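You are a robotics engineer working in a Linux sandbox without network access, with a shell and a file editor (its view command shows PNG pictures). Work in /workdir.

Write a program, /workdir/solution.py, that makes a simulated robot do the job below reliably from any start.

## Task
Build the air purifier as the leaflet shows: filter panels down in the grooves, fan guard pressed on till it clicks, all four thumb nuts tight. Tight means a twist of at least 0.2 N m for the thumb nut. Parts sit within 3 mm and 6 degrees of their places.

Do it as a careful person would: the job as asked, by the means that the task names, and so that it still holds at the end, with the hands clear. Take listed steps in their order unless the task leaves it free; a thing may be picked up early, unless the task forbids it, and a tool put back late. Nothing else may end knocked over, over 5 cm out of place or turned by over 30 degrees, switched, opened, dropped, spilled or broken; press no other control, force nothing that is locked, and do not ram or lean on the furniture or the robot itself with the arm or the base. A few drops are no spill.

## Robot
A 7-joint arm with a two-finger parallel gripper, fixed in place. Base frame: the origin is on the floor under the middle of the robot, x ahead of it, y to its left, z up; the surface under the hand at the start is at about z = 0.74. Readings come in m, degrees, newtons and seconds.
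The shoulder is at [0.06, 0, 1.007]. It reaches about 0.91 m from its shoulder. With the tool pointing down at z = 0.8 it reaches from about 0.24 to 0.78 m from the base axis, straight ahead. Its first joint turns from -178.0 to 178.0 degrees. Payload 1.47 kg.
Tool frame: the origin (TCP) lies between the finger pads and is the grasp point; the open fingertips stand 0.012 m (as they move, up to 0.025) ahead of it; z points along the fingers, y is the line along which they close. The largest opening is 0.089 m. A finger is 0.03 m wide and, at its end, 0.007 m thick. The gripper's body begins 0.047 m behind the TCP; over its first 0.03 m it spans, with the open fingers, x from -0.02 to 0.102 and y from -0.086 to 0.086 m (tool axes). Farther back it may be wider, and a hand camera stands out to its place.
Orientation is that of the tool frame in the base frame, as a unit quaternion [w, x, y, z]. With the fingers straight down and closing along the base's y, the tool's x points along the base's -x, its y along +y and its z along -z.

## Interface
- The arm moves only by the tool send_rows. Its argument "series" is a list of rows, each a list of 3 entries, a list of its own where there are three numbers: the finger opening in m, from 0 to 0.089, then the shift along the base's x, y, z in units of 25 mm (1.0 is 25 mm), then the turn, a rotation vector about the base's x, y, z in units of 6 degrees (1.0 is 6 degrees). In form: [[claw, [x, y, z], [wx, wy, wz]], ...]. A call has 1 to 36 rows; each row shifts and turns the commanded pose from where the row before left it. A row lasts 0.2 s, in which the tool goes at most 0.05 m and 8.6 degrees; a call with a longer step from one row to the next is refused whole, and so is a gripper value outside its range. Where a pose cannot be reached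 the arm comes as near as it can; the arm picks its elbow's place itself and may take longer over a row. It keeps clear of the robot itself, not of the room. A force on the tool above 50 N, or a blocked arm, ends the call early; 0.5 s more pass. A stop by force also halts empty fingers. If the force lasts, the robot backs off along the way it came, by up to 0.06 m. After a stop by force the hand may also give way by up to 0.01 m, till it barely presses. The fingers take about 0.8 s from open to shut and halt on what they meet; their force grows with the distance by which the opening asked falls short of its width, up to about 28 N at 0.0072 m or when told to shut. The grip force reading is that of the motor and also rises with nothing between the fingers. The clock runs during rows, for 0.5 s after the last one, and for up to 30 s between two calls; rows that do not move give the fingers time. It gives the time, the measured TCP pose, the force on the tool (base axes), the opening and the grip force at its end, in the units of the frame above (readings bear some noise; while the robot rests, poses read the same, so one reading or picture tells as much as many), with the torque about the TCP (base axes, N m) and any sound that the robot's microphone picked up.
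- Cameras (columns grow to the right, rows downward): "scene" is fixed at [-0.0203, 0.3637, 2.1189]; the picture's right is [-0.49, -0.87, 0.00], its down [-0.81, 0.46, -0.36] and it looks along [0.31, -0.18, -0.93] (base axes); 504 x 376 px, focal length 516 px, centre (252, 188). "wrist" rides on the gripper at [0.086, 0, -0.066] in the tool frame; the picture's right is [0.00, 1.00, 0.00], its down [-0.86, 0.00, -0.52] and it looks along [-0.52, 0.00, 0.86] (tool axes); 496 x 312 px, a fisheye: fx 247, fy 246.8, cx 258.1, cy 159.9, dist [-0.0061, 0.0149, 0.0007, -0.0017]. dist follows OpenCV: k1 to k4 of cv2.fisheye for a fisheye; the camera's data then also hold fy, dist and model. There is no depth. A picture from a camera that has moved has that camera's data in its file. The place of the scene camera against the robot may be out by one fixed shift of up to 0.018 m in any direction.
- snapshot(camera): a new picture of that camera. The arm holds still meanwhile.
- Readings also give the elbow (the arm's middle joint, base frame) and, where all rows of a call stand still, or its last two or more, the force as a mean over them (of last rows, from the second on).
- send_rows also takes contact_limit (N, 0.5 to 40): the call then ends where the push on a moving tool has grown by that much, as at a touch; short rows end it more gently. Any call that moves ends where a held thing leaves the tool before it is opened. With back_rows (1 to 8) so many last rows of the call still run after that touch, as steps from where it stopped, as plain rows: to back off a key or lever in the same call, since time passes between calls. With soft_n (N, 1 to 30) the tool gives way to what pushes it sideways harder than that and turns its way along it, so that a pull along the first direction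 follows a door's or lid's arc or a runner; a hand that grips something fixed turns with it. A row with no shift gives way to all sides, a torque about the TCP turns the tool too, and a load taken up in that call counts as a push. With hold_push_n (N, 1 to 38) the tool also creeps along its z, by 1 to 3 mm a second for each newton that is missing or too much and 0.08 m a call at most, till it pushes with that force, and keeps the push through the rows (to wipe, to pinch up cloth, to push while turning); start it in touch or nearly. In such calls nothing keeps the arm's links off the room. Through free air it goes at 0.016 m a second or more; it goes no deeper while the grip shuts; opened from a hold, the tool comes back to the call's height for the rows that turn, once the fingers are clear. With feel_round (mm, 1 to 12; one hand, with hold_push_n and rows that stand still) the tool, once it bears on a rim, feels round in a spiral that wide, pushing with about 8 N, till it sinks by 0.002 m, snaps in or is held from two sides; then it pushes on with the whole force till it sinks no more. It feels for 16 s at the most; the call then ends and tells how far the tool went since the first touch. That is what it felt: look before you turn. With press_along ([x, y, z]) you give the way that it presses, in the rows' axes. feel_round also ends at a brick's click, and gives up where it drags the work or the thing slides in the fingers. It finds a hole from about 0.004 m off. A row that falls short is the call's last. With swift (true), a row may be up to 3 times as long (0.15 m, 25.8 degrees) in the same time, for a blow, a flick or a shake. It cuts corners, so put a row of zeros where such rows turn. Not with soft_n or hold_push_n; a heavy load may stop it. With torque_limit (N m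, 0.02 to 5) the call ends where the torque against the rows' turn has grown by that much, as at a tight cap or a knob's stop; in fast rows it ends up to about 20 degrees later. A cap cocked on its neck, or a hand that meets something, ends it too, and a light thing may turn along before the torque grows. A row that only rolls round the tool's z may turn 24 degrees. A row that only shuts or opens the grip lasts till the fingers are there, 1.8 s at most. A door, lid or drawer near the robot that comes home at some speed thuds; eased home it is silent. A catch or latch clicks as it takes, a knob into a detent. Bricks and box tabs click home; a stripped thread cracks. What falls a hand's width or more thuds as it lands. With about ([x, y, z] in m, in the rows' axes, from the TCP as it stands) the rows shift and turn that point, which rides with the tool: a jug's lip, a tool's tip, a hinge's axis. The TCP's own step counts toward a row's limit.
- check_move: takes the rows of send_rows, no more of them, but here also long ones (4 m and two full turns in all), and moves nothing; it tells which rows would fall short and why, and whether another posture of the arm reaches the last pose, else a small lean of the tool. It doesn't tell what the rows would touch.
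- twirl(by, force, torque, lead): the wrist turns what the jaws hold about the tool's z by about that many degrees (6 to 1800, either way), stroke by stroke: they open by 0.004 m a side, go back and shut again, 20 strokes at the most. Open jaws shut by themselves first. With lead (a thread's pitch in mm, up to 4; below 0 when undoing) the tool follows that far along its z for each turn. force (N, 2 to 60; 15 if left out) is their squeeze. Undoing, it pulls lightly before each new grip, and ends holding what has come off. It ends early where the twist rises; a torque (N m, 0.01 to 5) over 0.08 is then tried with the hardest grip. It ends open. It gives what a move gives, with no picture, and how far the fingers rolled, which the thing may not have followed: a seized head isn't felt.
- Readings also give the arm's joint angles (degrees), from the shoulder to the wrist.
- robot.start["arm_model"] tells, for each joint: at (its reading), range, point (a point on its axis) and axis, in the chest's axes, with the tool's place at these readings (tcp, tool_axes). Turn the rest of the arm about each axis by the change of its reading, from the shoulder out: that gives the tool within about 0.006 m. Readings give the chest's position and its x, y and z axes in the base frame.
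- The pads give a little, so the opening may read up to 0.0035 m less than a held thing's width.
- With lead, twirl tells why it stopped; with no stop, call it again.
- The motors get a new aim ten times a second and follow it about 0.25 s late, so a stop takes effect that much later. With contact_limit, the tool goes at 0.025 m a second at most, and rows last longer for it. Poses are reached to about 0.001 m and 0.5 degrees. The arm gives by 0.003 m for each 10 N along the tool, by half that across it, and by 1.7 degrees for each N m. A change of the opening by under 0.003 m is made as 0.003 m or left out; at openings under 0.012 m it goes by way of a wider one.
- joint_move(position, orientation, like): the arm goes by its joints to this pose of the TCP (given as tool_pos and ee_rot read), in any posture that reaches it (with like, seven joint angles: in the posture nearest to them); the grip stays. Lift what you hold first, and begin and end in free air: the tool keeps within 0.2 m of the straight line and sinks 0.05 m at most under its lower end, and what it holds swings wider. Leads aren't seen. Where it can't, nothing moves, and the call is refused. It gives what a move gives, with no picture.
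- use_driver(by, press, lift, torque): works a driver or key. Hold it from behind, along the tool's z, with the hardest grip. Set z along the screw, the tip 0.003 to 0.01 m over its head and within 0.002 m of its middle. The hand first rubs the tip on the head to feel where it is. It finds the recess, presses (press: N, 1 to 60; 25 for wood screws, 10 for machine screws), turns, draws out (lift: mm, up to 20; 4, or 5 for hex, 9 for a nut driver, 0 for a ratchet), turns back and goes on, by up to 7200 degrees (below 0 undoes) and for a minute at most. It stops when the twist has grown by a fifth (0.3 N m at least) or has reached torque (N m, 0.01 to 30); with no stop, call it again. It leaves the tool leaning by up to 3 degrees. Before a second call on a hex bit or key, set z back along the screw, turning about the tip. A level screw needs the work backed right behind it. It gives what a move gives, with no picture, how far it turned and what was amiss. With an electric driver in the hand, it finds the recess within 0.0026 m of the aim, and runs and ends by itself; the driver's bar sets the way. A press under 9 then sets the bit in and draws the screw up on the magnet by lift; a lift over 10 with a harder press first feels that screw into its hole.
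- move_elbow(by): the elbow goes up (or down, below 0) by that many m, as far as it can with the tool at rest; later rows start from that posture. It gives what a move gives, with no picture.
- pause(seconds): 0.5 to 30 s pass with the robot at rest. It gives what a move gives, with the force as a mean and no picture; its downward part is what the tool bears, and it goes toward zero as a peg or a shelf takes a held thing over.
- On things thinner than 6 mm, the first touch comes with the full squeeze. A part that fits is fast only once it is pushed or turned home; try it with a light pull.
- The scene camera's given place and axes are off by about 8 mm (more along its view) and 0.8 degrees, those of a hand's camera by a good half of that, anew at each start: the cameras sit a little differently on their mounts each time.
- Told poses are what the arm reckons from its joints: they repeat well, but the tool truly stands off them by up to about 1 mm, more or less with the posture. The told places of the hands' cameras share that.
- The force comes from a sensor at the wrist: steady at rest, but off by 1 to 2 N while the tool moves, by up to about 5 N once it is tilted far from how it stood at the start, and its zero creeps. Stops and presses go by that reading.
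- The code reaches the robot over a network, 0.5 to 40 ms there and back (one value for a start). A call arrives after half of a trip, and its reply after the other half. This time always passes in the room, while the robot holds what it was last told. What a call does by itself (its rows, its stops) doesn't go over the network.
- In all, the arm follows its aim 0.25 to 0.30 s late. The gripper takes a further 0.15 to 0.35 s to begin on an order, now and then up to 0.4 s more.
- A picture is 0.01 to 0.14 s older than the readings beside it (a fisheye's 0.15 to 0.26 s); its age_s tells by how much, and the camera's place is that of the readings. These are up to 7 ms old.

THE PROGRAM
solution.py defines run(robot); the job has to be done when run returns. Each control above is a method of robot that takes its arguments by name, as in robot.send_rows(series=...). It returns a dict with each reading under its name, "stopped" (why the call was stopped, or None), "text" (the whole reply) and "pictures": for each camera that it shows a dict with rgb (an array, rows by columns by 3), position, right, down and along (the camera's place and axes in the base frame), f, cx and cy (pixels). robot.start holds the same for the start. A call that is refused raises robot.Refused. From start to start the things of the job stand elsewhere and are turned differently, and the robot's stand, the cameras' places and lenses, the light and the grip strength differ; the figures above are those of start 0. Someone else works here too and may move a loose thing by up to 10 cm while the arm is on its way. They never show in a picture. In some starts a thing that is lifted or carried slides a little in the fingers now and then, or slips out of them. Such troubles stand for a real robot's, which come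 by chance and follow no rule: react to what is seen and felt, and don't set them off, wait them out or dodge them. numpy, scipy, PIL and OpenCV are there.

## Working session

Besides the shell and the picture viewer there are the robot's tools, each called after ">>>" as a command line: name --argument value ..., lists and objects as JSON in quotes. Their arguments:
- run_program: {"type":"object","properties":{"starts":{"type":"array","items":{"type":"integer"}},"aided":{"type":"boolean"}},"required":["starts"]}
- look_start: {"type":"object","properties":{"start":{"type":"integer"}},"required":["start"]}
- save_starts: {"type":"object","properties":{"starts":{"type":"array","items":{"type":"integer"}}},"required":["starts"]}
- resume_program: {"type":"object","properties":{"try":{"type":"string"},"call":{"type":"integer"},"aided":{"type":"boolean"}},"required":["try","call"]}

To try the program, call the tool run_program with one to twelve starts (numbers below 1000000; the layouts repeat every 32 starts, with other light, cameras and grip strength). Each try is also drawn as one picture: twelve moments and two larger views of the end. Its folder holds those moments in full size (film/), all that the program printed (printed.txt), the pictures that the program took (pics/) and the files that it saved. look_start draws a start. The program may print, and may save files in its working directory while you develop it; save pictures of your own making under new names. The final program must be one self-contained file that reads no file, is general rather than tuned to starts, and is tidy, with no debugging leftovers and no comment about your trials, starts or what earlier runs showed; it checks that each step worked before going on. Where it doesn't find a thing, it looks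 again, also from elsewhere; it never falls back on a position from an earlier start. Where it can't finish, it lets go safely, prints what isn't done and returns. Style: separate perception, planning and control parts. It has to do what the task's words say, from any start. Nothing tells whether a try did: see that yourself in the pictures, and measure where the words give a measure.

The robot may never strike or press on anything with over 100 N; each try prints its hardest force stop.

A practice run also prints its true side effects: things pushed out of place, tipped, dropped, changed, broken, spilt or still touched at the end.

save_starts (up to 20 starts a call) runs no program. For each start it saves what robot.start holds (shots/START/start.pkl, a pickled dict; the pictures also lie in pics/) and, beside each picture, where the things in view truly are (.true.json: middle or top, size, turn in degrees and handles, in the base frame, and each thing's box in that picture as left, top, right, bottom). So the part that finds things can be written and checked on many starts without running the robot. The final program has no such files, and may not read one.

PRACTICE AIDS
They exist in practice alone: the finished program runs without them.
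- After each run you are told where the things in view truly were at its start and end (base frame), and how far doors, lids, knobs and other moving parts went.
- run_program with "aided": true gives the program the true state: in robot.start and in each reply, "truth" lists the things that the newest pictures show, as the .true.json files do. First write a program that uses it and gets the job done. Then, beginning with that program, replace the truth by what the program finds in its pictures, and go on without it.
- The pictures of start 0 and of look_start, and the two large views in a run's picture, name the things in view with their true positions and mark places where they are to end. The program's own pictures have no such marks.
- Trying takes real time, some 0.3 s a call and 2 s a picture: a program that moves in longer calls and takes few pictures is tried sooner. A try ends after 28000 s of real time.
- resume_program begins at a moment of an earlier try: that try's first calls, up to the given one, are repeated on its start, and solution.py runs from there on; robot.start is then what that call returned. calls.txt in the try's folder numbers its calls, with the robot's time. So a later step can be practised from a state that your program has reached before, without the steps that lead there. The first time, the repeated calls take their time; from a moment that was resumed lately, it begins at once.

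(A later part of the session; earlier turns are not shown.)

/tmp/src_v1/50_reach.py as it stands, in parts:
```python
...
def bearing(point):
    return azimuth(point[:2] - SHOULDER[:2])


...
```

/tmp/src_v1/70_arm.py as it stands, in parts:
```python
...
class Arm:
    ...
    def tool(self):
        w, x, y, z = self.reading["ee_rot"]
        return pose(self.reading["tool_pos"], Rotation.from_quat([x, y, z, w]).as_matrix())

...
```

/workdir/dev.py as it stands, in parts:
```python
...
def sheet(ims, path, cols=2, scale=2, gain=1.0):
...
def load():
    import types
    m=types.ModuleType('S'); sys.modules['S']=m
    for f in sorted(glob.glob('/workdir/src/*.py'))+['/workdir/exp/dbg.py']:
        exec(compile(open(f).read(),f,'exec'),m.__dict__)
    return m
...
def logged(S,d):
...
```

```bash
cd /workdir && cat src/50_reach* src/55_grasp* src/70_arm*
```

```text
# ======================================================================================
# Planning: reach and paths
# ======================================================================================

SHOULDER = np.array([0.06, 0.0, 1.007])
WRIST_BACK, WRIST_SIDE = 0.247, 0.076      # the wrist's centre lies behind the TCP and off its axis
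LONGEST, SHORTEST = 0.632, 0.125           # the span from shoulder to wrist that is used
WRIST_RANGE = 140.0
CRUISE_RADIUS = 0.60
DOWN = np.diag([-1.0, 1.0, -1.0])


def tool_down(position, yaw, lean=(0, 0, 0)):
    """The tool pointing down, turned by yaw and then leant by a rotation vector (radians)."""
    return pose(position, turn(lean) @ turn(EZ * np.radians(yaw)) @ DOWN)


def lean_of(tool):
    axis = np.cross(-EZ, tool[:3, 2])
    return unit(axis) * np.arctan2(np.linalg.norm(axis), -tool[2, 2])


def tool_yaw(tool):
    return yaw_of(turn(-lean_of(tool)) @ tool[:3, :3] @ DOWN)


def bearing(point):
    return azimuth(point[:2] - SHOULDER[:2])


def radius_of(point):
    return gap(point, SHOULDER)


def at_bearing(angle, radius, z):
    return np.array([*SHOULDER[:2], z]) + radius * heading(angle)


def wrist_angle(tool):
    """How far the hand is turned from the middle of its range, where the camera is outermost."""
    return wrap(tool_yaw(tool) - bearing(tool[:3, 3]) - 180)


def wrist_centre(tool):
    axis = tool[:3, 2]
    flange = tool[:3, 3] - WRIST_BACK * axis
    return flange - WRIST_SIDE * unit(flange - SHOULDER - ((flange - SHOULDER) @ axis) * axis)


def span(tool):
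    """The distance from the shoulder to the wrist's centre that the pose needs."""
    return float(np.linalg.norm(wrist_centre(tool) - SHOULDER))


def reachable(tool):
    return SHORTEST < span(tool) < LONGEST and abs(wrist_angle(tool)) < WRIST_RANGE


def drawn_in(tool):
    """The pose, moved toward the robot as far as the arm needs."""
    while span(tool) > LONGEST and radius_of(tool[:3, 3]) > 0.2:
        tool = shifted(tool, -0.003 * heading(bearing(tool[:3, 3])))
    return tool


def line(start, end, step=0.04, step_turn=8.0):
    """Poses on the straight way from start to end, without the start."""
    shift, rotation = end[:3, 3] - start[:3, 3], rotvec(end @ inverse(start))
    count = int(max(1, np.ceil(np.linalg.norm(shift) / step), np.ceil(np.degrees(np.linalg.norm(rotation)) / step_turn)))
    return [pose(start[:3, 3] + share * shift, turn(share * rotation) @ start[:3, :3])
            for share in np.arange(1, count + 1) / count]


def nearest_between(start, end, tool):
    """The start pose, moved along the line toward the end as far as the tool has got."""
    way = unit(end[:3, 3] - start[:3, 3])
    return shifted(start, way * ((tool[:3, 3] - start[:3, 3]) @ way))


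def climb(start, height):
    """Poses from the start up to the height and in to the cruising radius, with the start."""
    path = [start]
    while path[-1][2, 3] < height - 1e-6:
        path.append(drawn_in(shifted(path[-1], EZ * min(0.025, height - path[-1][2, 3]))))
    spare = radius_of(path[-1][:3, 3]) - CRUISE_RADIUS
    if spare > 0:
        path += line(path[-1], shifted(path[-1], -spare * heading(bearing(path[-1][:3, 3]))), 0.03)
    return path


def arc(start, end, start_wrist):
    """Poses round the robot from start to end, the hand turning the way that its range allows."""
    a, b = (np.array([bearing(t[:3, 3]), radius_of(t[:3, 3]), t[2, 3], wrist, *lean_of(t)])
            for t, wrist in ((start, start_wrist), (end, wrist_angle(end))))
    change = b - a
    way = np.linalg.norm([np.radians(change[0]) * max(a[1], b[1]), change[1], change[2]])
    swing = np.hypot(change[0] + change[3], np.degrees(np.linalg.norm(change[4:])))
    count = int(max(1, np.ceil(way / 0.04), np.ceil(swing / 7.5)))
    states = [a + change * share for share in np.arange(1, count) / count]
    return [drawn_in(tool_down(at_bearing(*s[:3]), s[0] + s[3] + 180, s[4:])) for s in states] + [end]


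def journey(start, end, height, start_wrist):
    """The way from one pose to another by the given cruising height."""
    up, down = climb(start, height), climb(end, height)
    return up + arc(up[-1], down[-1], start_wrist) + down[-2::-1]



# ======================================================================================
# Planning: places, grasps and room for the hand
# ======================================================================================

PLATE_TOP, POST_TOP, DECK_TOP, ROD_TOP = 25 * MM, 115 * MM, 123 * MM, 134 * MM      # over the base's foot
ROD = 66 * MM
SEATS = {
    "post": [upright(ROD * x, ROD * y, PLATE_TOP) for x, y in CORNERS],
    "panel": [upright(*(ROD * heading(yaw))[:2], PLATE_TOP, yaw + 90) for yaw in range(0, 360, 90)],
    "deck": [upright(0, 0, POST_TOP)],
    "fan": [upright(0, 0, DECK_TOP + 2 * MM)],
    "guard": [upright(0, 0, DECK_TOP + 2 * MM)],
    "nut": [upright(ROD * x, ROD * y, DECK_TOP) for x, y in CORNERS],
}
# How far over its seat a part first meets what takes it, and the turns that leave it the same.
ENTRY = {"post": 0.109, "panel": 0.090, "deck": 0.019, "fan": 0.020, "guard": 0.020, "nut": 0.011}
SYMMETRY = {"post": 90, "panel": 180, "deck": 90, "fan": 30, "guard": 30, "nut": 30}
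MARGINS = (0.002, 0.005, 0.009, 0.016)


def box_points(low, high, step):
    """Points on the faces of a box (mm), in m."""
    axes = [np.linspace(a, b, int(np.ceil(abs(b - a) / step)) + 1) for a, b in zip(low, high)]
    points = np.stack(np.meshgrid(*axes, indexing="ij"), -1).reshape(-1, 3)
    return points[(np.isclose(points, low) | np.isclose(points, high)).any(1)] * MM


@lru_cache(maxsize=None)
def hand_points(opening):
    """Points on the fingers, the gripper's body and the camera, in the tool's frame."""
    half, tip = opening / 2 / MM, fingertip_reach(opening) / MM
    boxes = [((-20, -50, -47), (20, 50, -77), 9), ((-42, -52, -77), (42, 52, -260), 14),
             ((20, -10, -58), (70, 10, -90), 9), ((68, -17, -47), (103, 17, -90), 9)]
    for sign in (1, -1):
        boxes += [((-15, sign * half, tip), (15, sign * (half + 8), tip - 18), 6),
                  ((-15, sign * half, tip - 18), (15, sign * (half + 13), tip - 40), 7),
                  ((-18, sign * half, tip - 40), (18, sign * (half + 41), tip - 80), 9)]
    return np.vstack([box_points(*box) for box in boxes])


WRIST_POINTS = 0.06 * unit(box_points((-1, -1, -1), (1, 1, 0), 0.25))


def solid_corners(part):
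    """Sets of points whose hulls hold the part."""
    shape, ways = part.shape, np.array([heading(angle)[:2] for angle in range(0, 361, 20)])
    solids = [list(product(*zip(low, high))) for low, high in zip(shape.low, shape.high)]
    for x, y, inner, outer, *ends in shape.tubes:
        for sector in [ways[k:k + 2] for k in range(len(ways) - 1)] if inner else [ways]:
            solids.append([[*((x, y) + radius * way), z] for way in sector for radius in (inner, outer) for z in ends])
    return [apply(part.pose, points) for points in solids]


class Relief:
    """The heights of what stands on the table, grown by each of the margins."""

    LOW, SIZE, STEP = np.array([-0.5, -1.0]), (1000, 800), 0.002

    def __init__(self, parts):
        height = np.zeros(self.SIZE, np.float32)
        for points in sorted((s for part in parts for s in solid_corners(part)), key=lambda s: s[:, 2].max()):
            outline = cv2.convexHull(np.round((points[:, :2] - self.LOW) / self.STEP).astype(np.int32))
            cv2.fillConvexPoly(height, outline, float(points[:, 2].max()))
        self.grown = []
        for margin in MARGINS:
            size = 2 * int(round(margin / self.STEP)) + 1
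            grown = cv2.dilate(height, cv2.getStructuringElement(cv2.MORPH_ELLIPSE, (size, size)))
            self.grown.append(np.maximum(grown + min(margin, 0.006), TABLE + 0.0015))

    def room(self, points):
        """How many of the margins the points keep."""
        cells = np.round((points[:, :2] - self.LOW) / self.STEP).astype(int)
        rows, columns = np.clip(cells[:, ::-1], 0, np.array(self.SIZE) - 1).T
        return sum(bool((points[:, 2] > grown[rows, columns]).all()) for grown in self.grown)


class Grasp:
    """A way to hold a part: the tool's pose in the part's frame, and the openings that go with it."""

    def __init__(self, hold, width, opening, cost, firm=True):
        self.hold, self.width, self.opening, self.cost, self.firm = hold, width, opening, cost, firm


def pinch(at, yaw, width, lean=0.0, pad=(0.0, 0.0), roll=0.0):
    """The tool with the fingers' lowest corner at the height of a point, and a spot of the pads over it.

    The tool leans about the line along which the fingers close, the camera upward.
    The spot is given by its x in the tool's frame and its distance from the fingertips.
    """
    rotation = turn(EZ * np.radians(yaw)) @ DOWN @ turn(EX * np.radians(roll)) @ turn(EY * np.radians(lean))
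    tip = fingertip_reach(width)
    position = np.asarray(at) - rotation @ (pad[0], 0, tip - pad[1])
    position[2] = at[2] - min((rotation @ (x, 0, tip))[2] for x in (-0.015, 0.015))
    return pose(position, rotation)


def post_grasps():
    for yaw, lean, twist in product(range(0, 360, 90), range(0, 71, 5), (0, -12, 12, -24, 24)):
        depth = 0.028 + 0.010 * np.sin(np.radians(lean))
        if not twist:
            yield Grasp(pinch((0, 0, 0.090 - depth), yaw, 0.028, lean, (0, 0.014)), 0.028, 0.044, lean / 20, lean <= 30)
        if lean >= 30:
            hold = pinch((0, 0, 0.090 - depth), yaw + twist, 0.028, lean, (0, 0.008))
            yield Grasp(hold, 0.028, 0.052, lean / 20 + abs(twist) / 8 + 0.6, False)


def panel_grasps():
    for yaw, lean, roll, along in product((0, 180), range(0, 46, 15), (0, -2, 2, -4, 4, -7, 7), (0, -0.015, 0.015)):
        hold = pinch((along, 0, 0.067 - 0.006 * np.sin(np.radians(lean))), yaw, 0.012, lean, (0, 0.012), roll)
        yield Grasp(hold, 0.012, 0.028, lean / 12 + abs(roll) / 1.5 + abs(along) * 80)


def deck_grasps():
    for angle, side in product(range(0, 360, 15), (90, -90)):
        at = 0.0471 * heading(angle) + 0.012 * EZ
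        yield Grasp(pinch(at, angle + side, 0.005), 0.005, 0.020, abs(wrap(angle, 90)) / 60)


def round_grasps(width, lowest, firm_lean):
    for yaw, lean in product(range(0, 360, 15), range(0, 61, 5)):
        hold = pinch((0, 0, lowest), yaw, width, lean, (-0.012 * min(1, lean / 45), 0.003 * min(1, lean / 15)))
        yield Grasp(hold, width, width + 0.016, lean / 15, lean <= firm_lean)


GRASPS = {kind: sorted(grasps, key=lambda grasp: grasp.cost) for kind, grasps in {
    "post": post_grasps(), "panel": panel_grasps(), "deck": deck_grasps(), "fan": round_grasps(0.032, 0.021, 0),
    "guard": round_grasps(0.030, 0.0405, 0), "nut": round_grasps(0.026, 0.0035, 0)}.items()}


def pose_cost(tool, opening, relief, rise):
    """What speaks against a pose of the tool that is come to from so much higher up."""
    if not (reachable(tool) and reachable(shifted(tool, rise * EZ))):
        return np.inf
    room = relief.room(np.vstack([apply(tool, hand_points(round(opening, 3))), wrist_centre(tool) + WRIST_POINTS]))
    return (np.inf, 6.0, 2.0, 0.6, 0.0)[room] + (wrist_angle(tool) / 120) ** 4 + ramp(span(tool), LONGEST - 0.015, LONGEST)


def best_placing(kind, hold, width, places, relief, rise):
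    """The cheapest way to put a held part on one of the places: its cost, the place's number and the turn."""
    options = [(pose_cost(place @ upright(0, 0, 0, yaw) @ hold, width + 0.012, relief, rise), number, yaw)
               for number, place in places.items() for yaw in range(0, 360, SYMMETRY[kind])]
    return min(options, default=(np.inf, None, 0))


def plan_grasp(part, places, around, there):
    """The cheapest grasp and its cost. One that can't take the part to a place costs a second grasp."""
    best = np.inf, None
    for grasp in GRASPS[part.kind]:
        if grasp.cost >= best[0]:
            break
        cost = grasp.cost + pose_cost(part.pose @ grasp.hold, grasp.opening, around, 0.035)
        if cost < best[0]:
            onward = best_placing(part.kind, grasp.hold, grasp.width, places, there, ENTRY[part.kind] + 0.015)[0] if grasp.firm else np.inf
            best = min(best, (cost + min(onward, 8.0), grasp), key=lambda option: option[0])
    return best


def plan_route(start, end, wrist, points, relief):
    """The lowest journey on which the given points of the tool's frame stay well above everything."""
    def clear(tool):
        placed = apply(tool, points) - 0.014 * EZ
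        return placed[:, 2].min() > TABLE + 0.100 and relief.room(placed) == len(MARGINS)

    for height in np.arange(max(start[2, 3], end[2, 3]), 1.2, 0.015):
        path = journey(start, end, height, wrist)
        if all(clear(tool) for tool in path if tool[2, 3] > height - 1e-4):
            return path
    return journey(start, end, 1.2, wrist)


def free_spot(part, hold, width, spots, relief):
    """A pose on the table, well within reach, to put a held part down in."""
    options = []
    for spot, yaw in product(spots, range(-60, 61, 30)):
        place = upright(*spot[:2], TABLE, yaw_of(part.pose) + bearing(spot) - bearing(part.position) + yaw)
        around = apply(place, box_points(part.shape.extent[0] / MM - (22, 22, -5), part.shape.extent[1] / MM + (22, 22, 0), 12))
        if 0.3 < radius_of(spot) < 0.64 and relief.room(around) >= 3:
            cost = pose_cost(place @ hold, width + 0.012, relief, 0.035) + 2 * (len(MARGINS) - relief.room(around))
            options.append((cost + 4 * gap(spot, part.position) + abs(yaw) / 100, place))
    cost, place = min(options, key=lambda option: option[0], default=(np.inf, None))
    return place if cost < np.inf else None


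def squeezed(part, tool, grasp):
    """The part's pose once the fingers have closed on it, which centres it and turns it to their faces."""
    planned = tool @ inverse(grasp.hold)
    across = unit(tool[:3, 1] * (1, 1, 0))
    position = part.position + across * ((planned[:3, 3] - part.position) @ across)
    twist = wrap(azimuth(across) - yaw_of(part.pose), 90) if part.kind in ("post", "panel") else 0.0
    return pose(position, turn(EZ * np.radians(twist)) @ part.pose[:3, :3])


# Where to try next, round the best place so far, when a part catches.
FEELS = [np.zeros(3)] + [radius * heading(angle) for radius, step in ((0.0009, 90), (0.0017, 45), (0.0027, 30))
                         for angle in np.arange(0, 360, step) * (1 if step == 90 else 3 if step == 45 else 5)]

# ======================================================================================
# Control: the arm, the gripper and the wrist camera
# ======================================================================================

OPEN = 0.089


class Arm:
    """Sends poses as rows and keeps track of the pose that the robot has been told."""

    def __init__(self, robot):
        self.robot, self.reading = robot, robot.start
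        self.aim, self.checks = self.tool, 1
        self.opening = OPEN
        self.mount = Mount(inverse(self.tool) @ camera_pose(robot.start["pictures"]["wrist"]))

    @property
    def tool(self):
        w, x, y, z = self.reading["ee_rot"]
        return pose(self.reading["tool_pos"], Rotation.from_quat([x, y, z, w]).as_matrix())

    @property
    def width(self):
        return self.reading["width"]

    @property
    def force(self):
        return np.array(self.reading.get("mean force", self.reading["ft_force"]))

    @property
    def wrist(self):
        """The hand's turn from the middle of its range, on the side where the last joint is."""
        joint = self.reading["joint angles"][6]
        return wrap(wrist_angle(self.aim) + joint) - joint

    def look(self):
        return View(self.robot.snapshot(camera="wrist")["pictures"]["wrist"], self.mount, self.width)

    def follow(self, poses, rest=0, **options):
        """Goes through the poses and rests for some rows; tells why it was stopped, if it was."""
        poses = list(poses)
        poses += [poses[-1] if poses else self.aim] * rest
        for first in range(0, len(poses), 36):
            rows, aims = [], [self.aim]
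            for target in poses[first:first + 36]:
                shift = np.round(target[:3, 3] - aims[-1][:3, 3], 4)
                rotation = np.round(np.degrees(rotvec(target @ inverse(aims[-1]))), 1)
                if np.abs(shift).max() < 1.5e-4 and np.abs(rotation).max() < 0.15:
                    shift, rotation = np.zeros(3), np.zeros(3)
                rows.append([float(self.opening), (shift / 0.025).tolist(), (rotation / 6).tolist()])
                aims.append(pose(aims[-1][:3, 3] + shift, turn(np.radians(rotation)) @ aims[-1][:3, :3]))
            self.reading = self.robot.send_rows(series=rows, **options)
            self.aim, stopped = aims[-1], self.reading["stopped"]
            touch = re.match(r"stopped in row (\d+).*lies on the row's line", stopped or "")
            if "soft_n" in options or "hold_push_n" in options or (stopped and not touch):
                self.lose_track()
            elif touch:
                self.aim = nearest_between(aims[int(touch[1]) - 1], aims[int(touch[1])], self.tool)
            elif "out of reach" in self.reading["text"]:
                self.lose_track()
            if stopped:
                return stopped
        return None

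    def lose_track(self):
        self.aim, self.checks = self.tool, 0

    def regain_track(self):
        """In free air the tool stands where it was told to, which corrects the record of that."""
        self.checks = min(self.checks + 1, 3)
        off = self.tool @ inverse(self.aim)
        self.aim = pose(self.aim[:3, 3] + (self.tool[:3, 3] - self.aim[:3, 3]) / self.checks,
                        turn(rotvec(off) / self.checks) @ self.aim[:3, :3])

    def move(self, target, step=0.03, rest=1, **options):
        """A straight move in free air."""
        stopped = self.follow(line(self.aim, target, step), rest, **options)
        self.regain_track()
        return stopped

    def travel(self, path):
        """Follows a path through free air, and puts the elbow back up if it has swung aside."""
        poses = [step for a, b in zip(path, path[1:]) for step in line(a, b, 0.045, 8.3)]
        stopped = self.follow(poses, rest=2)
        if not stopped:
            self.regain_track()
            aside = (np.array(self.reading["elbow"]) - SHOULDER) @ heading(bearing(self.aim[:3, 3]) + 90)
            if abs(aside) > 0.16:
                trace(" elbow", np.array(self.reading["elbow"]) * 1000, aside)  #dbg
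                self.reading = self.robot.move_elbow(by=0.2)
                trace("   now", np.array(self.reading["elbow"]) * 1000, diff(self.tool, self.aim))  #dbg
        return stopped

    def lower(self, height, limit):
        """Goes straight down to the height, or till the push grows by the limit; tells if it touched."""
        return self.follow(line(self.aim, shifted(self.aim, EZ * (height - self.aim[2, 3])), 0.004), contact_limit=limit)

    def grip(self, opening):
        self.opening = opening
        self.follow([], rest=2)

    def twirl(self, **options):
        self.reading = self.robot.twirl(**options)
        self.lose_track()
        self.opening = self.width
        return self.reading["stopped"]
```

```bash
cd /workdir && cat src/80_builder* src/99_run* exp/dbg.py g.sh dev.py
```

```text
# ======================================================================================
# Control: looking round, picking, carrying and building in
# ======================================================================================

NAMES = {"post": "corner posts", "panel": "filter panels", "deck": "fan deck", "fan": "fan unit",
         "guard": "fan guard", "nut": "thumb nuts"}          # in the leaflet's order
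LOOKOUT_RADIUS, LOOKOUT_HEIGHT = 0.48, 1.08
RESTS_AT = {"guard": 0.001, "nut": 0.006}      # how far over its seat a part stays until it is pressed or screwed
NUT_PITCH, NUT_TORQUE = 1.0, 0.28
HARDEST_PRESS = 44.0


class Mishap(Exception):
    """A step did not work; the place, if there is one, has to be looked over again."""

    def __init__(self, message, place=None):
        super().__init__(message)
        self.place = place


class Load:
    """A part in the hand: the tool's pose in the part's frame, and how well pictures of it agree as a rule."""

    def __init__(self, part, hold, grasp, usual):
        self.part, self.hold, self.grasp, self.usual = part, hold, grasp, usual


class Builder:
    def __init__(self, robot):
        self.arm, self.scene, self.load = Arm(robot), Scene(), None
        self.finished = []

    # ---------------------------------------------------------------- moving and looking

    def relief(self, but=None):
        return Relief(self.scene.without(but) + self.scene.racks)

    def look(self):
        view = self.arm.look()
        if self.load:
            view.carried.append(self.load.part.at(view.tool @ inverse(self.load.hold)))
        return view

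    def check_load(self):
        if self.load and self.arm.width < 0.5 * self.load.grasp.width:
            part, self.load = self.load.part, None
            raise Mishap(f"the {part.kind} has slipped out of the fingers", self.arm.tool[:3, 3])

    def go(self, target):
        """Takes the hand, with its load, to a pose over the table."""
        points = hand_points(round(max(self.arm.width, self.arm.opening), 3))
        if self.load:
            low, high = self.load.part.shape.extent
            points = np.vstack([points, apply(inverse(self.load.hold), box_points(low / MM, high / MM, 12))])
        stopped = self.arm.travel(plan_route(self.arm.aim, drawn_in(target), self.arm.wrist, points, self.relief()))
        trace(" go", state(self.arm, stopped))  #dbg
        self.check_load()
        if stopped:
            raise Mishap(f"the arm was stopped on its way: {stopped}", self.arm.tool[:3, 3])

    def look_from(self, angle, radius, height, wrist):
        self.go(tool_down(at_bearing(angle, radius, height), angle + 180 + wrist))
        return self.look()

    def sweep(self):
        """Pictures of the whole table, taken on the way to one end of it and then to the other."""
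        angle, way, views = bearing(self.arm.aim[:3, 3]), -np.sign(self.arm.wrist) or 1.0, []
        for way in (way, -way):
            for _ in range(9):
                views.append(self.look_from(angle, LOOKOUT_RADIUS, LOOKOUT_HEIGHT, -90 * way))
                ahead = [at_bearing(angle + way * more, radius, TABLE)
                         for more in (22, 26, 30) for radius in np.arange(0.35, 0.8, 0.04)]
                if not table_shows(views[-1], np.array(ahead)) or abs(angle + 18 * way) > 125:
                    break
                angle += 18 * way
        return views

    def look_round(self, place):
        """Pictures of a place from four sides."""
        angle, radius, way = bearing(place), radius_of(place), np.sign(self.arm.wrist) or 1.0
        return [self.look_from(angle + side * np.degrees(back / max(radius, 0.4)), np.clip(radius + out, 0.3, 0.6), 1.03, 90 * side)
                for side, back, out in ((way, 0.12, -0.06), (way, -0.02, 0.06), (-way, -0.02, 0.06), (-way, 0.12, -0.06))]

    def calibrate(self, base):
        """Finds how the camera truly sits by looking at the base from four sides; None if it is not the base."""
        way, mount = np.sign(self.arm.wrist) or 1.0, self.arm.mount
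        views = [self.look_from(bearing(base.position), radius_of(base.position), 0.985, way * wrist)
                 for wrist in (130, 45, -45, -130)]
        fit = Fit([base], views, (), (20, 14, 8, 5, 3, 2), mount=mount)
        trace("calibration", fit.agreement, six(mount.error), versus(base))  #dbg
        if fit.agreement > 0.7:
            return views
        mount.error = np.eye(4)
        return None

    def survey(self):
        """Looks over the whole table for the parts that are not known."""
        self.arm.grip(OPEN)
        views, area = self.sweep(), ((-0.35, -0.85), (1.05, 1.0))
        if not self.scene.all("base"):
            for base in find(Atlas(views, *area), "base", 3, least=0.2):
                close = self.calibrate(base)
                if close:
                    self.scene.parts.append(base)
                    self.scene.places.append(base.position[:2])
                    views += close
                    break
            else:
                raise Mishap("the base was not found")
        self.scene.take_in(views, *area)

    def review(self, place):
        """Looks again at what stands round a place."""
        self.arm.grip(OPEN)
        views = self.look_round(place)
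        if gap(place, self.scene.base.position) < 0.25:
            self.scene.find_assembly(views)
        self.scene.take_in(views, place - 0.36, place + 0.36)

    def locate_assembly(self, view):
        """Corrects the pose of what is built so far, with more pictures if the one does not fix it."""
        views, over = [view], self.arm.aim
        for side in (1, -1, 0):
            fit, motion = self.scene.fit_assembly(views)
            if fit.agreement > 0.55 and fit.doubt < 0.00025:
                self.scene.move_assembly(motion)
                return
            if side:
                away = np.sign((self.scene.base.position - over[:3, 3]) @ over[:3, 1] + 1e-6) * side
                self.go(shifted(over, 0.07 * away * over[:3, 1] + 0.04 * EZ))
                views.append(self.look())
        if not self.scene.find_assembly(views + self.look_round(self.scene.base.position)):
            raise Mishap("the base is not where it was", self.scene.base.position)

    def locate_load(self, view):
        """Corrects how the part sits in the hand."""
        self.check_load()
        placed, agreement = self.scene.fit_held(view, self.load.usual)
        if agreement > 0.35:
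            self.load.hold = inverse(placed) @ view.tool
        return self.arm.tool @ inverse(self.load.hold)

    # ---------------------------------------------------------------- picking and putting down

    def free_seats(self, kind):
        taken = [part.seat for part in self.scene.all(kind)]
        return {number: self.scene.base.pose @ seat for number, seat in enumerate(SEATS[kind]) if number not in taken}

    def choose(self, kind):
        """The loose part of the kind that is easiest to take, and the grasp for it."""
        options = []
        for part in self.scene.loose(kind):
            relief = self.relief(but=part)
            options.append((*plan_grasp(part, self.free_seats(kind), relief, relief), part))
        cost, grasp, part = min(options, key=lambda option: option[0])
        trace(kind, cost, part.position * 1000, "lean", grasp and np.degrees(lean_of(part.pose @ grasp.hold)))  #dbg
        if grasp is None:
            raise Mishap(f"no {kind} can be reached", part.position)
        return part, grasp

    def pick(self, part, grasp):
        arm, scene = self.arm, self.scene

        def over(clearance):
            tool = part.pose @ grasp.hold
            tips = apply(tool, hand_points(round(grasp.opening, 3)))[:, 2].min()
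            top = max(corners[:, 2].max() for corners in solid_corners(part))
            return drawn_in(shifted(tool, EZ * (top + clearance - tips)))

        arm.grip(grasp.opening)
        self.go(over(0.014))
        view = self.look()
        if not scene.confirm(part, [view], (10, 6, 3, 2)):
            raise Mishap(f"the {part.kind} is not where it was", part.position)
        arm.move(over(0.006), rest=0)
        stopped = arm.follow(line(arm.aim, part.pose @ grasp.hold, 0.005), rest=1, contact_limit=5)
        trace(" down", state(arm, stopped))  #dbg
        if stopped or scene.confirm(part, [self.look()]) is False:
            arm.move(over(0.02))
            raise Mishap(f"the fingers did not get round the {part.kind}", part.position)
        arm.grip(0.0)
        trace(" shut", state(arm))  #dbg
        if not -0.004 < arm.width - grasp.width < 0.005:
            arm.grip(grasp.opening)
            arm.move(over(0.02))
            raise Mishap(f"the fingers did not close on the {part.kind}", part.position)
        view = self.look()
        scene.parts.remove(part)
        part.pose = squeezed(part, view.tool, grasp)
        fit = Fit([part], [view], scene.parts, (5, 3, 2), about_axis(NEAR_BY * (0.2, 0.2, 1, 1, 1, 0.2), part.kind))
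        self.load = Load(part, inverse(part.pose) @ view.tool, grasp, fit.agreement)
        trace("  hold", fit.agreement, fit.expected, diff(self.load.hold, grasp.hold), versus(part))  #dbg

    def let_go(self, place):
        """Opens the fingers and takes the part as standing at the place."""
        part, width = self.load.part, self.load.grasp.width
        self.load, part.pose = None, place
        self.arm.grip(width + 0.012)
        self.scene.parts.append(part)
        return part

    def put_down(self):
        """Stands the load on a free spot of the table, well within reach."""
        arm, load = self.arm, self.load
        load.part.pose = arm.tool @ inverse(load.hold)
        place = free_spot(load.part, load.hold, load.grasp.width, self.scene.spots(), self.relief())
        if place is None:
            raise Mishap(f"there is no free spot for the {load.part.kind}")
        self.go(shifted(place @ load.hold, 0.03 * EZ))
        self.locate_load(self.look())
        arm.move(shifted(place @ load.hold, 0.012 * EZ))
        stopped = arm.lower(arm.aim[2, 3] - 0.018, 3)
        trace(" put down", state(arm, stopped))  #dbg
        self.check_load()
        self.let_go(place)

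    # ---------------------------------------------------------------- building in

    def insert(self):
        """Carries the load to the best free seat and lowers it in; returns the part."""
        arm, load, kind = self.arm, self.load, self.load.part.kind
        entry, rest = ENTRY[kind], RESTS_AT.get(kind, 0.0)
        cost, seat, yaw = best_placing(kind, load.hold, load.grasp.width, self.free_seats(kind), self.relief(), entry + 0.015)
        if cost == np.inf:
            return self.put_down()

        def place():
            return self.free_seats(kind)[seat] @ upright(0, 0, 0, yaw)

        def over(height, aside=np.zeros(3)):
            return shifted(place() @ load.hold, height * EZ + aside)

        self.go(over(entry + 0.022))
        view = self.look()
        self.locate_load(view)
        self.locate_assembly(view)
        if gap(arm.aim[:3, 3], over(0)[:3, 3]) > 0.02:
            self.go(over(entry + 0.022))
        arm.move(over(entry + 0.010))
        self.locate_load(self.look())
        centre, lowest, height, tries = np.zeros(3), np.inf, entry, 0
        while tries < len(FEELS):
            aside = centre + FEELS[tries]
            arm.move(over(height + 0.003, aside), rest=2 if height == entry else 1)
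            unloaded = arm.force
            stopped = arm.lower(over(rest - 0.004)[2, 3], 6)
            height = self.locate_load(self.look())[2, 3] - place()[2, 3]
            trace(" lowered", tries, aside * 1000, "height", height * 1000, state(arm, stopped))  #dbg
            if height < rest + 0.0025:
                part = self.let_go(shifted(place(), rest * EZ))
                part.seat = seat
                return part
            if height < lowest - 0.003:
                centre, lowest, tries = aside, height, 0
            tries += 1
        arm.move(over(entry + 0.022, centre))
        self.put_down()
        raise Mishap(f"the {kind} did not go in")

    def inspect(self, part):
        """Checks from above that a part sits in its place."""
        base = self.scene.base.position
        self.arm.move(drawn_in(shifted(self.arm.aim, EZ * max(0.04, part.shape.extent[1][2] - 0.06))))
        view = self.look()
        fit, motion = self.scene.fit_assembly([view])
        if fit.agreement > 0.55 and fit.doubt < 0.0005:
            self.scene.move_assembly(motion)
        trial = part.at(part.pose)
        fit = Fit([trial], [view], self.scene.without(part), (8, 5, 3, 2), about_axis(NEAR_BY * (0.3, 0.3, 4, 1, 1, 1), part.kind))
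        trace("  inspect", fit.agreement, fit.expected, diff(trial.pose, part.pose), versus(trial))  #dbg

    def press(self, guard):
        """Presses on the guard's knob, harder and harder, till it clicks."""
        arm = self.arm
        arm.grip(0.0)
        knob = apply(guard.pose, guard.shape.extent[1] * EZ) + EZ * fingertip_reach(0.0)
        arm.move(tool_down(knob + 0.008 * EZ, tool_yaw(arm.aim)), rest=3)
        unloaded, clicked = arm.force, False
        arm.lower(knob[2] - 0.004, 4)
        for _ in range(30):
            push = arm.force - unloaded
            clicked |= "heard" in arm.reading
            trace(" press", state(arm))  #dbg
            if clicked or push[2] > HARDEST_PRESS or arm.reading["stopped"] and push[2] > 20:
                break
            arm.follow([shifted(arm.aim, push * (1, 1, 0) / 6000 - EZ * (0.003 if push[2] < 30 else 0.0015))], rest=2)
        arm.move(tool_down(knob + 0.03 * EZ, tool_yaw(arm.aim)), step=0.008)
        if not clicked:
            raise Mishap("the guard did not click")
        guard.pose = shifted(guard.pose, -RESTS_AT["guard"] * EZ)

    def tighten(self, nut):
        """Screws down a nut that sits on its rod."""
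        arm, scene = self.arm, self.scene
        trial = nut.at(nut.pose)
        fit = Fit([trial], [self.look()], scene.without(nut), (8, 5, 3, 2), about_axis(NEAR_BY * (0.3, 0.3, 3, 1, 1, 1), "nut"))
        trace("  nut", fit.agreement, fit.expected, diff(trial.pose, nut.pose), versus(trial))  #dbg
        grasp = tool_down(nut.position + EZ * (fingertip_reach(0.026) + 0.0035), tool_yaw(arm.aim))
        arm.move(grasp)
        for _ in range(4):
            stopped = arm.twirl(by=1440, lead=NUT_PITCH, torque=NUT_TORQUE)
            trace(" twirl", arm.reading["fingers rolled"], arm.reading["strokes"], state(arm), stopped)  #dbg
            if stopped:
                break
        nut.pose = shifted(nut.pose, -RESTS_AT["nut"] * EZ)

    def build_one(self, kind):
        if not self.scene.loose(kind):
            self.survey()
        if not self.scene.loose(kind):
            raise Mishap(f"no {kind} was found")
        part, grasp = self.choose(kind)
        self.pick(part, grasp)
        if not grasp.firm:
            return self.put_down()
        if self.insert():
            if kind == "nut":
                self.tighten(part)
            self.inspect(part)
            if kind == "guard":
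                self.press(part)
            self.finished.append(part)

    def build(self):
        self.survey()
        trace("found", [(part.kind, versus(part)[9:24]) for part in self.scene.parts])  #dbg
        for kind in NAMES:
            for _ in range(len(SEATS[kind]) * 2 + 4):
                if self.free_seats(kind):
                    try:
                        self.build_one(kind)
                    except Mishap as mishap:
                        trace("MISHAP", mishap)  #dbg
                        if self.load:
                            self.put_down()
                        if mishap.place is not None:
                            self.review(mishap.place)
            if self.free_seats(kind):
                raise Mishap(f"the {NAMES[kind]} could not be built in")
        self.go(shifted(self.arm.aim, 0.1 * EZ))


def run(robot):
    builder = Builder(robot)
    try:
        builder.build()
    except Mishap as mishap:
        print("Not finished:", mishap)
import pickle as _pickle, time as _time, traceback as _tb
_KIND={'purifier base':'base','corner post':'post','filter panel':'panel','fan deck':'deck','fan unit':'fan','fan guard':'guard','thumb nut':'nut'}
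_OUT=[]; _LOG=[]; _TRUTH=[[]]
def trace(*a):
    if _OUT: print(*[(' '.join('%.1f'%v for v in x).join('[]') if isinstance(x,np.ndarray) else '%.2f'%x if isinstance(x,(float,np.floating)) else x) for x in a],file=_OUT[0],flush=True)
def six(m): return np.r_[m[:3,3]*1000,np.degrees(rotvec(m))]
def diff(a,b): return np.r_[(a[:3,3]-b[:3,3])*1000,np.degrees(rotvec(a@inverse(b)))]
def versus(part):
    c=part.middle; T=[t for t in _TRUTH[0] if _KIND.get(t['name'])==part.kind]
    if not T: return ''
    t=min(T,key=lambda t:np.linalg.norm(np.array(t['centre'])-c))
    return 'vs truth %.1f %.1f %.1f yaw %.1f tilt %.1f/%d'%(*((c-np.array(t['centre']))*1000),0 if part.kind in ROUND else wrap(yaw_of(part.pose)-t['yaw'],90),tilt_of(part.pose),t['tilt'])
def state(a,stop=None):
    return '#%d t%d z%.1f off[%.1f %.1f %.1f] F[%.1f %.1f %.1f] w%.1f %s %s'%(_CALLS[0],a.reading['time_s'],(a.tool[2,3]-TABLE)*1000,*diff(a.tool,a.aim)[:3],*a.force,a.width*1000,(stop or '').replace('the force on the tool changed by as much as was asked','touch').split('; the commanded')[0][:110],a.reading.get('heard',''))
_CALLS=[0]
class _Spy:
    def __init__(s,r): s.r=r; s.start=r.start; s.Refused=r.Refused; _TRUTH[0]=r.start.get('truth',[])
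    def __getattr__(s,n):
        def f(**k):
            out=getattr(s.r,n)(**k); _CALLS[0]+=1
            if out.get('truth'): _TRUTH[0]=out['truth']
            if out.get('heard'): trace('HEARD',out['heard'],_CALLS[0])
            return out
        return f
_look=Builder.look
def _logged_look(s):
    v=_look(s); _B[:]=[s]
    _LOG.append(dict(call=_CALLS[0],rgb=v.rgb.astype(np.uint8),told=v.told,width=s.arm.width,truth=_TRUTH[0],parts=[(p.kind,p.pose.copy(),p.seat) for p in s.scene.parts],held=[(p.kind,p.pose.copy()) for p in v.carried[1:]]))
    return v
_B=[]; Builder.look=_logged_look
_run=run
def run(robot):
    _OUT.append(open('out.txt','w')); t0=_time.process_time()
    try: _run(_Spy(robot))
    except Exception: trace(_tb.format_exc()); print('CRASH')
    finally:
        trace('cpu',_time.process_time()-t0)
        if _B:
            m=_B[0].arm.mount; pic={k:v for k,v in robot.start['pictures']['wrist'].items() if k!='rgb'}
            _pickle.dump(dict(log=_LOG,told=m.told,error=m.error,pic=pic),open('log.pkl','wb'))
#!/bin/bash
# g.sh run pattern
grep -nE "${2:-MISHAP|HEARD|calibration|Error|elbow|cpu}" runs/$1/out.txt | cut -c1-${3:-150}
import pickle, numpy as np, cv2
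from PIL import Image
def sheet(ims, path, cols=2, scale=2, gain=1.0):
    ims=[cv2.resize(np.clip(i.astype(np.float32)*gain,0,255).astype(np.uint8),None,fx=scale,fy=scale,interpolation=cv2.INTER_CUBIC) if scale!=1 else i for i in ims]
    h=max(i.shape[0] for i in ims); w=max(i.shape[1] for i in ims)
    rows=(len(ims)+cols-1)//cols
    W=np.zeros((rows*h,cols*w,3),np.uint8)
    for k,i in enumerate(ims):
        W[(k//cols)*h:(k//cols)*h+i.shape[0],(k%cols)*w:(k%cols)*w+i.shape[1]]=i
    Image.fromarray(W).save(path)

import glob, sys
def load():
    import types
    m=types.ModuleType('S'); sys.modules['S']=m
    for f in sorted(glob.glob('/workdir/src/*.py'))+['/workdir/exp/dbg.py']:
        exec(compile(open(f).read(),f,'exec'),m.__dict__)
    return m
KIND={'purifier base':'base','corner post':'post','filter panel':'panel','fan deck':'deck','fan unit':'fan','fan guard':'guard','thumb nut':'nut'}
def truth_parts(S,truth):
    return [S.Part(KIND[t['name']],S.upright(t['centre'][0],t['centre'][1],t['foot_top_z'][0],t['yaw'])) for t in truth if t['name'] in KIND]
def overlay(S,view,parts,others=None,scale=3,reach=3,gain=1.0,crop=None):
    im=cv2.resize(np.clip(view.rgb*gain,0,255).astype(np.uint8),None,fx=scale,fy=scale,interpolation=cv2.INTER_CUBIC)
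    for p in parts:
        e=S.visible_edges(view,p,parts if others is None else others); pts,px,n,look=e[:4]
        if not len(px): continue
        off,ok=S.find_edges(view,px,n,look,reach)
        for q,o,k in zip(px,off,ok):
            c=(0,255,0) if k and abs(o)<0.8 else ((255,160,0) if k else (255,0,0))
            cv2.circle(im,tuple(int(v) for v in np.round(((q+0.5)*scale-0.5)*8)),10,c,-1,cv2.LINE_AA,3)
    if crop is not None:
        im=im[crop[1]*scale:crop[3]*scale,crop[0]*scale:crop[2]*scale]
    return im

def logged(S,d):
    G=pickle.load(open(glob.glob(f'/workdir/runs/{d}/log.pkl')[0],'rb')); m=S.Mount(G['told']); m.error=G['error']; out={}
    for e in G['log']:
        P=[]
        for k,p,seat in e['parts']:
            q=S.Part(k,p); q.seat=seat; P.append(q)
        T=e['told']; v=S.View(dict(G['pic'],rgb=e['rgb'],position=T[:3,3],right=T[:3,0],down=T[:3,1],along=T[:3,2]),m,e['width'])
        v.carried+=[S.Part(k,p) for k,p in e['held']]; v.parts=P; v.truth=e['truth']; out[e['call']]=v
    return out
```

View /workdir/start0/pics/000_scene.png

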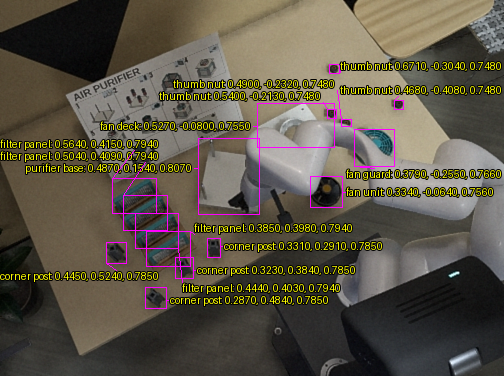

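```bash
cd /workdir && ls runs | tail -30; cat tfind.py; nproc; free -g; cat > t3.py <<'E'
import dev,sys,numpy as np
S=dev.load()
for d in ['010_start9']+['011_start%d'%i for i in range(8)]:
    L=dev.logged(S,d); vs=[(c,v) for c,v in L.items() if not v.parts]
    print(d,len(L),[(c,round(v.tool[2,3],2),int(S.bearing(v.tool[:3,3]))) for c,v in vs])
E
python t3.py
```

```text
002_start9
003_start9
004_start9
005_start9
006_start0
006_start1
006_start10
006_start13
006_start15
006_start2
006_start3
006_start4
006_start6
006_start8
007_start9
008_start9
009_start9
010_start9
011_start0
011_start1
011_start2
011_start3
011_start4
011_start5
011_start6
011_start7
from dev import *
import time
S=load()
for d in sys.argv[1:]:
    G=pickle.load(open(f'runs/{d}/log.pkl','rb')); m=S.Mount(G['mount']); t0=time.time()
    V=[S.View(e['pic'],m,0.089) for e in G['log']]; sv=[v for v,e in zip(V,G['log']) if e['tag']=='survey']; cv=V[len(sv):]
    T=truth_parts(S,list({(t['name'],tuple(t['centre'])):t for e in G['log'] for t in e['truth']}.values()))
    area=((-0.35, -0.85), (1.05, 1.0)); base=S.find(S.Atlas(sv,*area),'base',3,least=0.2)
    q=S.Fit(base[:1],cv,reaches=(20,14,8,5,3,2),mount=m).agreement
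    sc=S.Scene(); sc.parts=base[:1]; sc.take_in(V,*area)
    err=[min([S.gap(p.position,t.position)*1000 for p in sc.parts if p.kind==t.kind]+[999]) for t in T]
    print(d,round(q,2),len(sc.parts),np.round(err).astype(int),round(time.time()-t0),[int(S.table_shows(v,np.array([S.at_bearing(S.bearing(v.tool[:3,3])-np.sign(S.wrist_angle(v.tool))*k,r,.74) for k in (22,26,30) for r in np.arange(.35,.8,.04)]))) for v in sv])
2
               total        used        free      shared  buff/cache   available
Mem:               3           0           3           0           0           3
Swap:              0           0           0
010_start9 153 [(3, np.float64(1.08), 40), (5, np.float64(1.08), 22), (7, np.float64(1.08), 4), (9, np.float64(1.08), -13), (11, np.float64(1.08), -31), (13, np.float64(1.08), -49), (15, np.float64(1.08), -49), (17, np.float64(1.08), -31), (19, np.float64(1.08), -13), (21, np.float64(1.08), 4), (23, np.float64(1.08), 22), (25, np.float64(1.08), 40), (27, np.float64(1.08), 58), (29, np.float64(1.08), 76), (31, np.float64(1.08), 94), (33, np.float64(0.99), 10), (35, np.float64(0.99), 10), (37, np.float64(0.98), 10), (39, np.float64(0.98), 10)]
011_start0 91 [(3, np.float64(1.08), 29), (5, np.float64(1.08), 11), (7, np.float64(1.08), -6), (9, np.float64(1.08), -24), (11, np.float64(1.08), -42), (13, np.float64(1.08), -42), (15, np.float64(1.08), -24), (17, np.float64(1.08), -6), (19, np.float64(1.08), 11), (21, np.float64(1.08), 29), (23, np.float64(1.08), 47), (25, np.float64(1.08), 65), (27, np.float64(1.08), 83), (29, np.float64(1.08), 101), (31, np.float64(0.98), 19), (33, np.float64(0.98), 19), (35, np.float64(0.98), 19), (37, np.float64(0.98), 19)]
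011_start1 131 [(3, np.float64(1.08), -23), (5, np.float64(1.08), -4), (7, np.float64(1.08), 12), (9, np.float64(1.08), 30), (11, np.float64(1.08), 48), (13, np.float64(1.08), 66), (15, np.float64(1.08), 84), (17, np.float64(1.08), 102), (19, np.float64(1.08), 120), (22, np.float64(1.08), 120), (24, np.float64(1.08), 102), (26, np.float64(1.08), 84), (28, np.float64(1.08), 66), (30, np.float64(1.08), 48), (32, np.float64(1.08), 30), (34, np.float64(1.08), 12), (36, np.float64(1.08), -5), (38, np.float64(1.08), -23), (40, np.float64(0.99), 10), (42, np.float64(0.98), 10), (44, np.float64(0.99), 10), (46, np.float64(0.99), 10)]
011_start2 211 [(3, np.float64(1.08), 15), (5, np.float64(1.08), -2), (7, np.float64(1.08), -2), (9, np.float64(1.08), 15), (11, np.float64(1.08), 33), (13, np.float64(1.08), 51), (15, np.float64(1.08), 69), (17, np.float64(1.08), 87), (19, np.float64(1.08), 105), (21, np.float64(1.08), 123), (23, np.float64(0.98), 49), (25, np.float64(0.99), 49), (27, np.float64(0.98), 49), (30, np.float64(0.98), 49)]
011_start3 567 [(3, np.float64(1.08), 27), (5, np.float64(1.08), 9), (7, np.float64(1.08), -8), (9, np.float64(1.08), -26), (11, np.float64(1.08), -44), (13, np.float64(1.08), -44), (15, np.float64(1.08), -26), (17, np.float64(1.08), -8), (19, np.float64(1.08), 9), (21, np.float64(1.08), 27), (23, np.float64(1.08), 45), (25, np.float64(1.08), 63), (27, np.float64(1.08), 81), (29, np.float64(1.08), 99), (31, np.float64(0.98), 13), (33, np.float64(0.98), 13), (35, np.float64(0.99), 14), (38, np.float64(0.99), 13)]
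011_start4 19 [(3, np.float64(1.08), -4), (5, np.float64(1.08), -22), (7, np.float64(1.08), -40), (9, np.float64(1.08), -58), (11, np.float64(1.08), -76), (13, np.float64(1.08), -94), (15, np.float64(1.08), -112), (17, np.float64(1.08), -112), (19, np.float64(1.08), -94), (21, np.float64(1.08), -76), (23, np.float64(1.08), -58), (25, np.float64(1.08), -40), (27, np.float64(1.08), -22), (29, np.float64(1.08), -4), (31, np.float64(1.08), 13), (33, np.float64(1.08), 31), (35, np.float64(1.08), 121), (37, np.float64(1.08), 121), (39, np.float64(1.08), 121)]
011_start5 202 [(3, np.float64(1.08), 39), (5, np.float64(1.08), 21), (7, np.float64(1.08), 3), (9, np.float64(1.08), -14), (11, np.float64(1.08), -32), (13, np.float64(1.08), -50), (15, np.float64(1.08), -68), (17, np.float64(1.08), -86), (19, np.float64(1.08), -104), (21, np.float64(1.08), -122), (23, np.float64(1.08), -104), (25, np.float64(1.08), -86), (27, np.float64(1.08), -68), (29, np.float64(1.08), -50), (31, np.float64(1.08), -32), (33, np.float64(1.08), -14), (35, np.float64(1.08), 3), (37, np.float64(1.08), 21), (39, np.float64(0.98), 28), (41, np.float64(0.98), 28), (43, np.float64(0.99), 28), (45, np.float64(0.98), 28)]
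011_start6 172 [(3, np.float64(1.08), 75), (5, np.float64(1.08), 57), (7, np.float64(1.08), 39), (9, np.float64(1.08), 21), (11, np.float64(1.08), 3), (13, np.float64(1.08), 3), (15, np.float64(1.08), 21), (17, np.float64(1.08), 39), (19, np.float64(1.08), 57), (21, np.float64(1.08), 75), (23, np.float64(1.08), 93), (25, np.float64(1.08), 111), (27, np.float64(0.98), 57), (29, np.float64(0.99), 57), (31, np.float64(0.99), 57), (33, np.float64(0.99), 57)]
011_start7 141 [(3, np.float64(1.08), 60), (5, np.float64(1.08), 42), (7, np.float64(1.08), 24), (9, np.float64(1.08), 6), (11, np.float64(1.08), -11), (13, np.float64(1.08), -29), (15, np.float64(1.08), -47), (17, np.float64(1.08), -47), (19, np.float64(1.08), -29), (21, np.float64(1.08), -11), (23, np.float64(1.08), 6), (25, np.float64(1.08), 24), (27, np.float64(1.08), 42), (29, np.float64(1.08), 60), (31, np.float64(1.08), 78), (33, np.float64(1.08), 96), (35, np.float64(0.98), 16), (37, np.float64(0.98), 16), (39, np.float64(0.98), 16), (41, np.float64(0.98), 16)]
```

```bash
cd /workdir && cat > t3.py <<'E'
import dev,sys,numpy as np
S=dev.load()
ims=[]
for d,cs in [('011_start4',(3,9,15,33)),('011_start2',(3,7,15,21)),('011_start1',(3,9,19,30))]:
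    L=dev.logged(S,d)
    ims+=[L[c].rgb for c in cs]
dev.sheet(ims,'/tmp/a.png',cols=4,scale=1)
E
python t3.py
```

```text
(no output)
```

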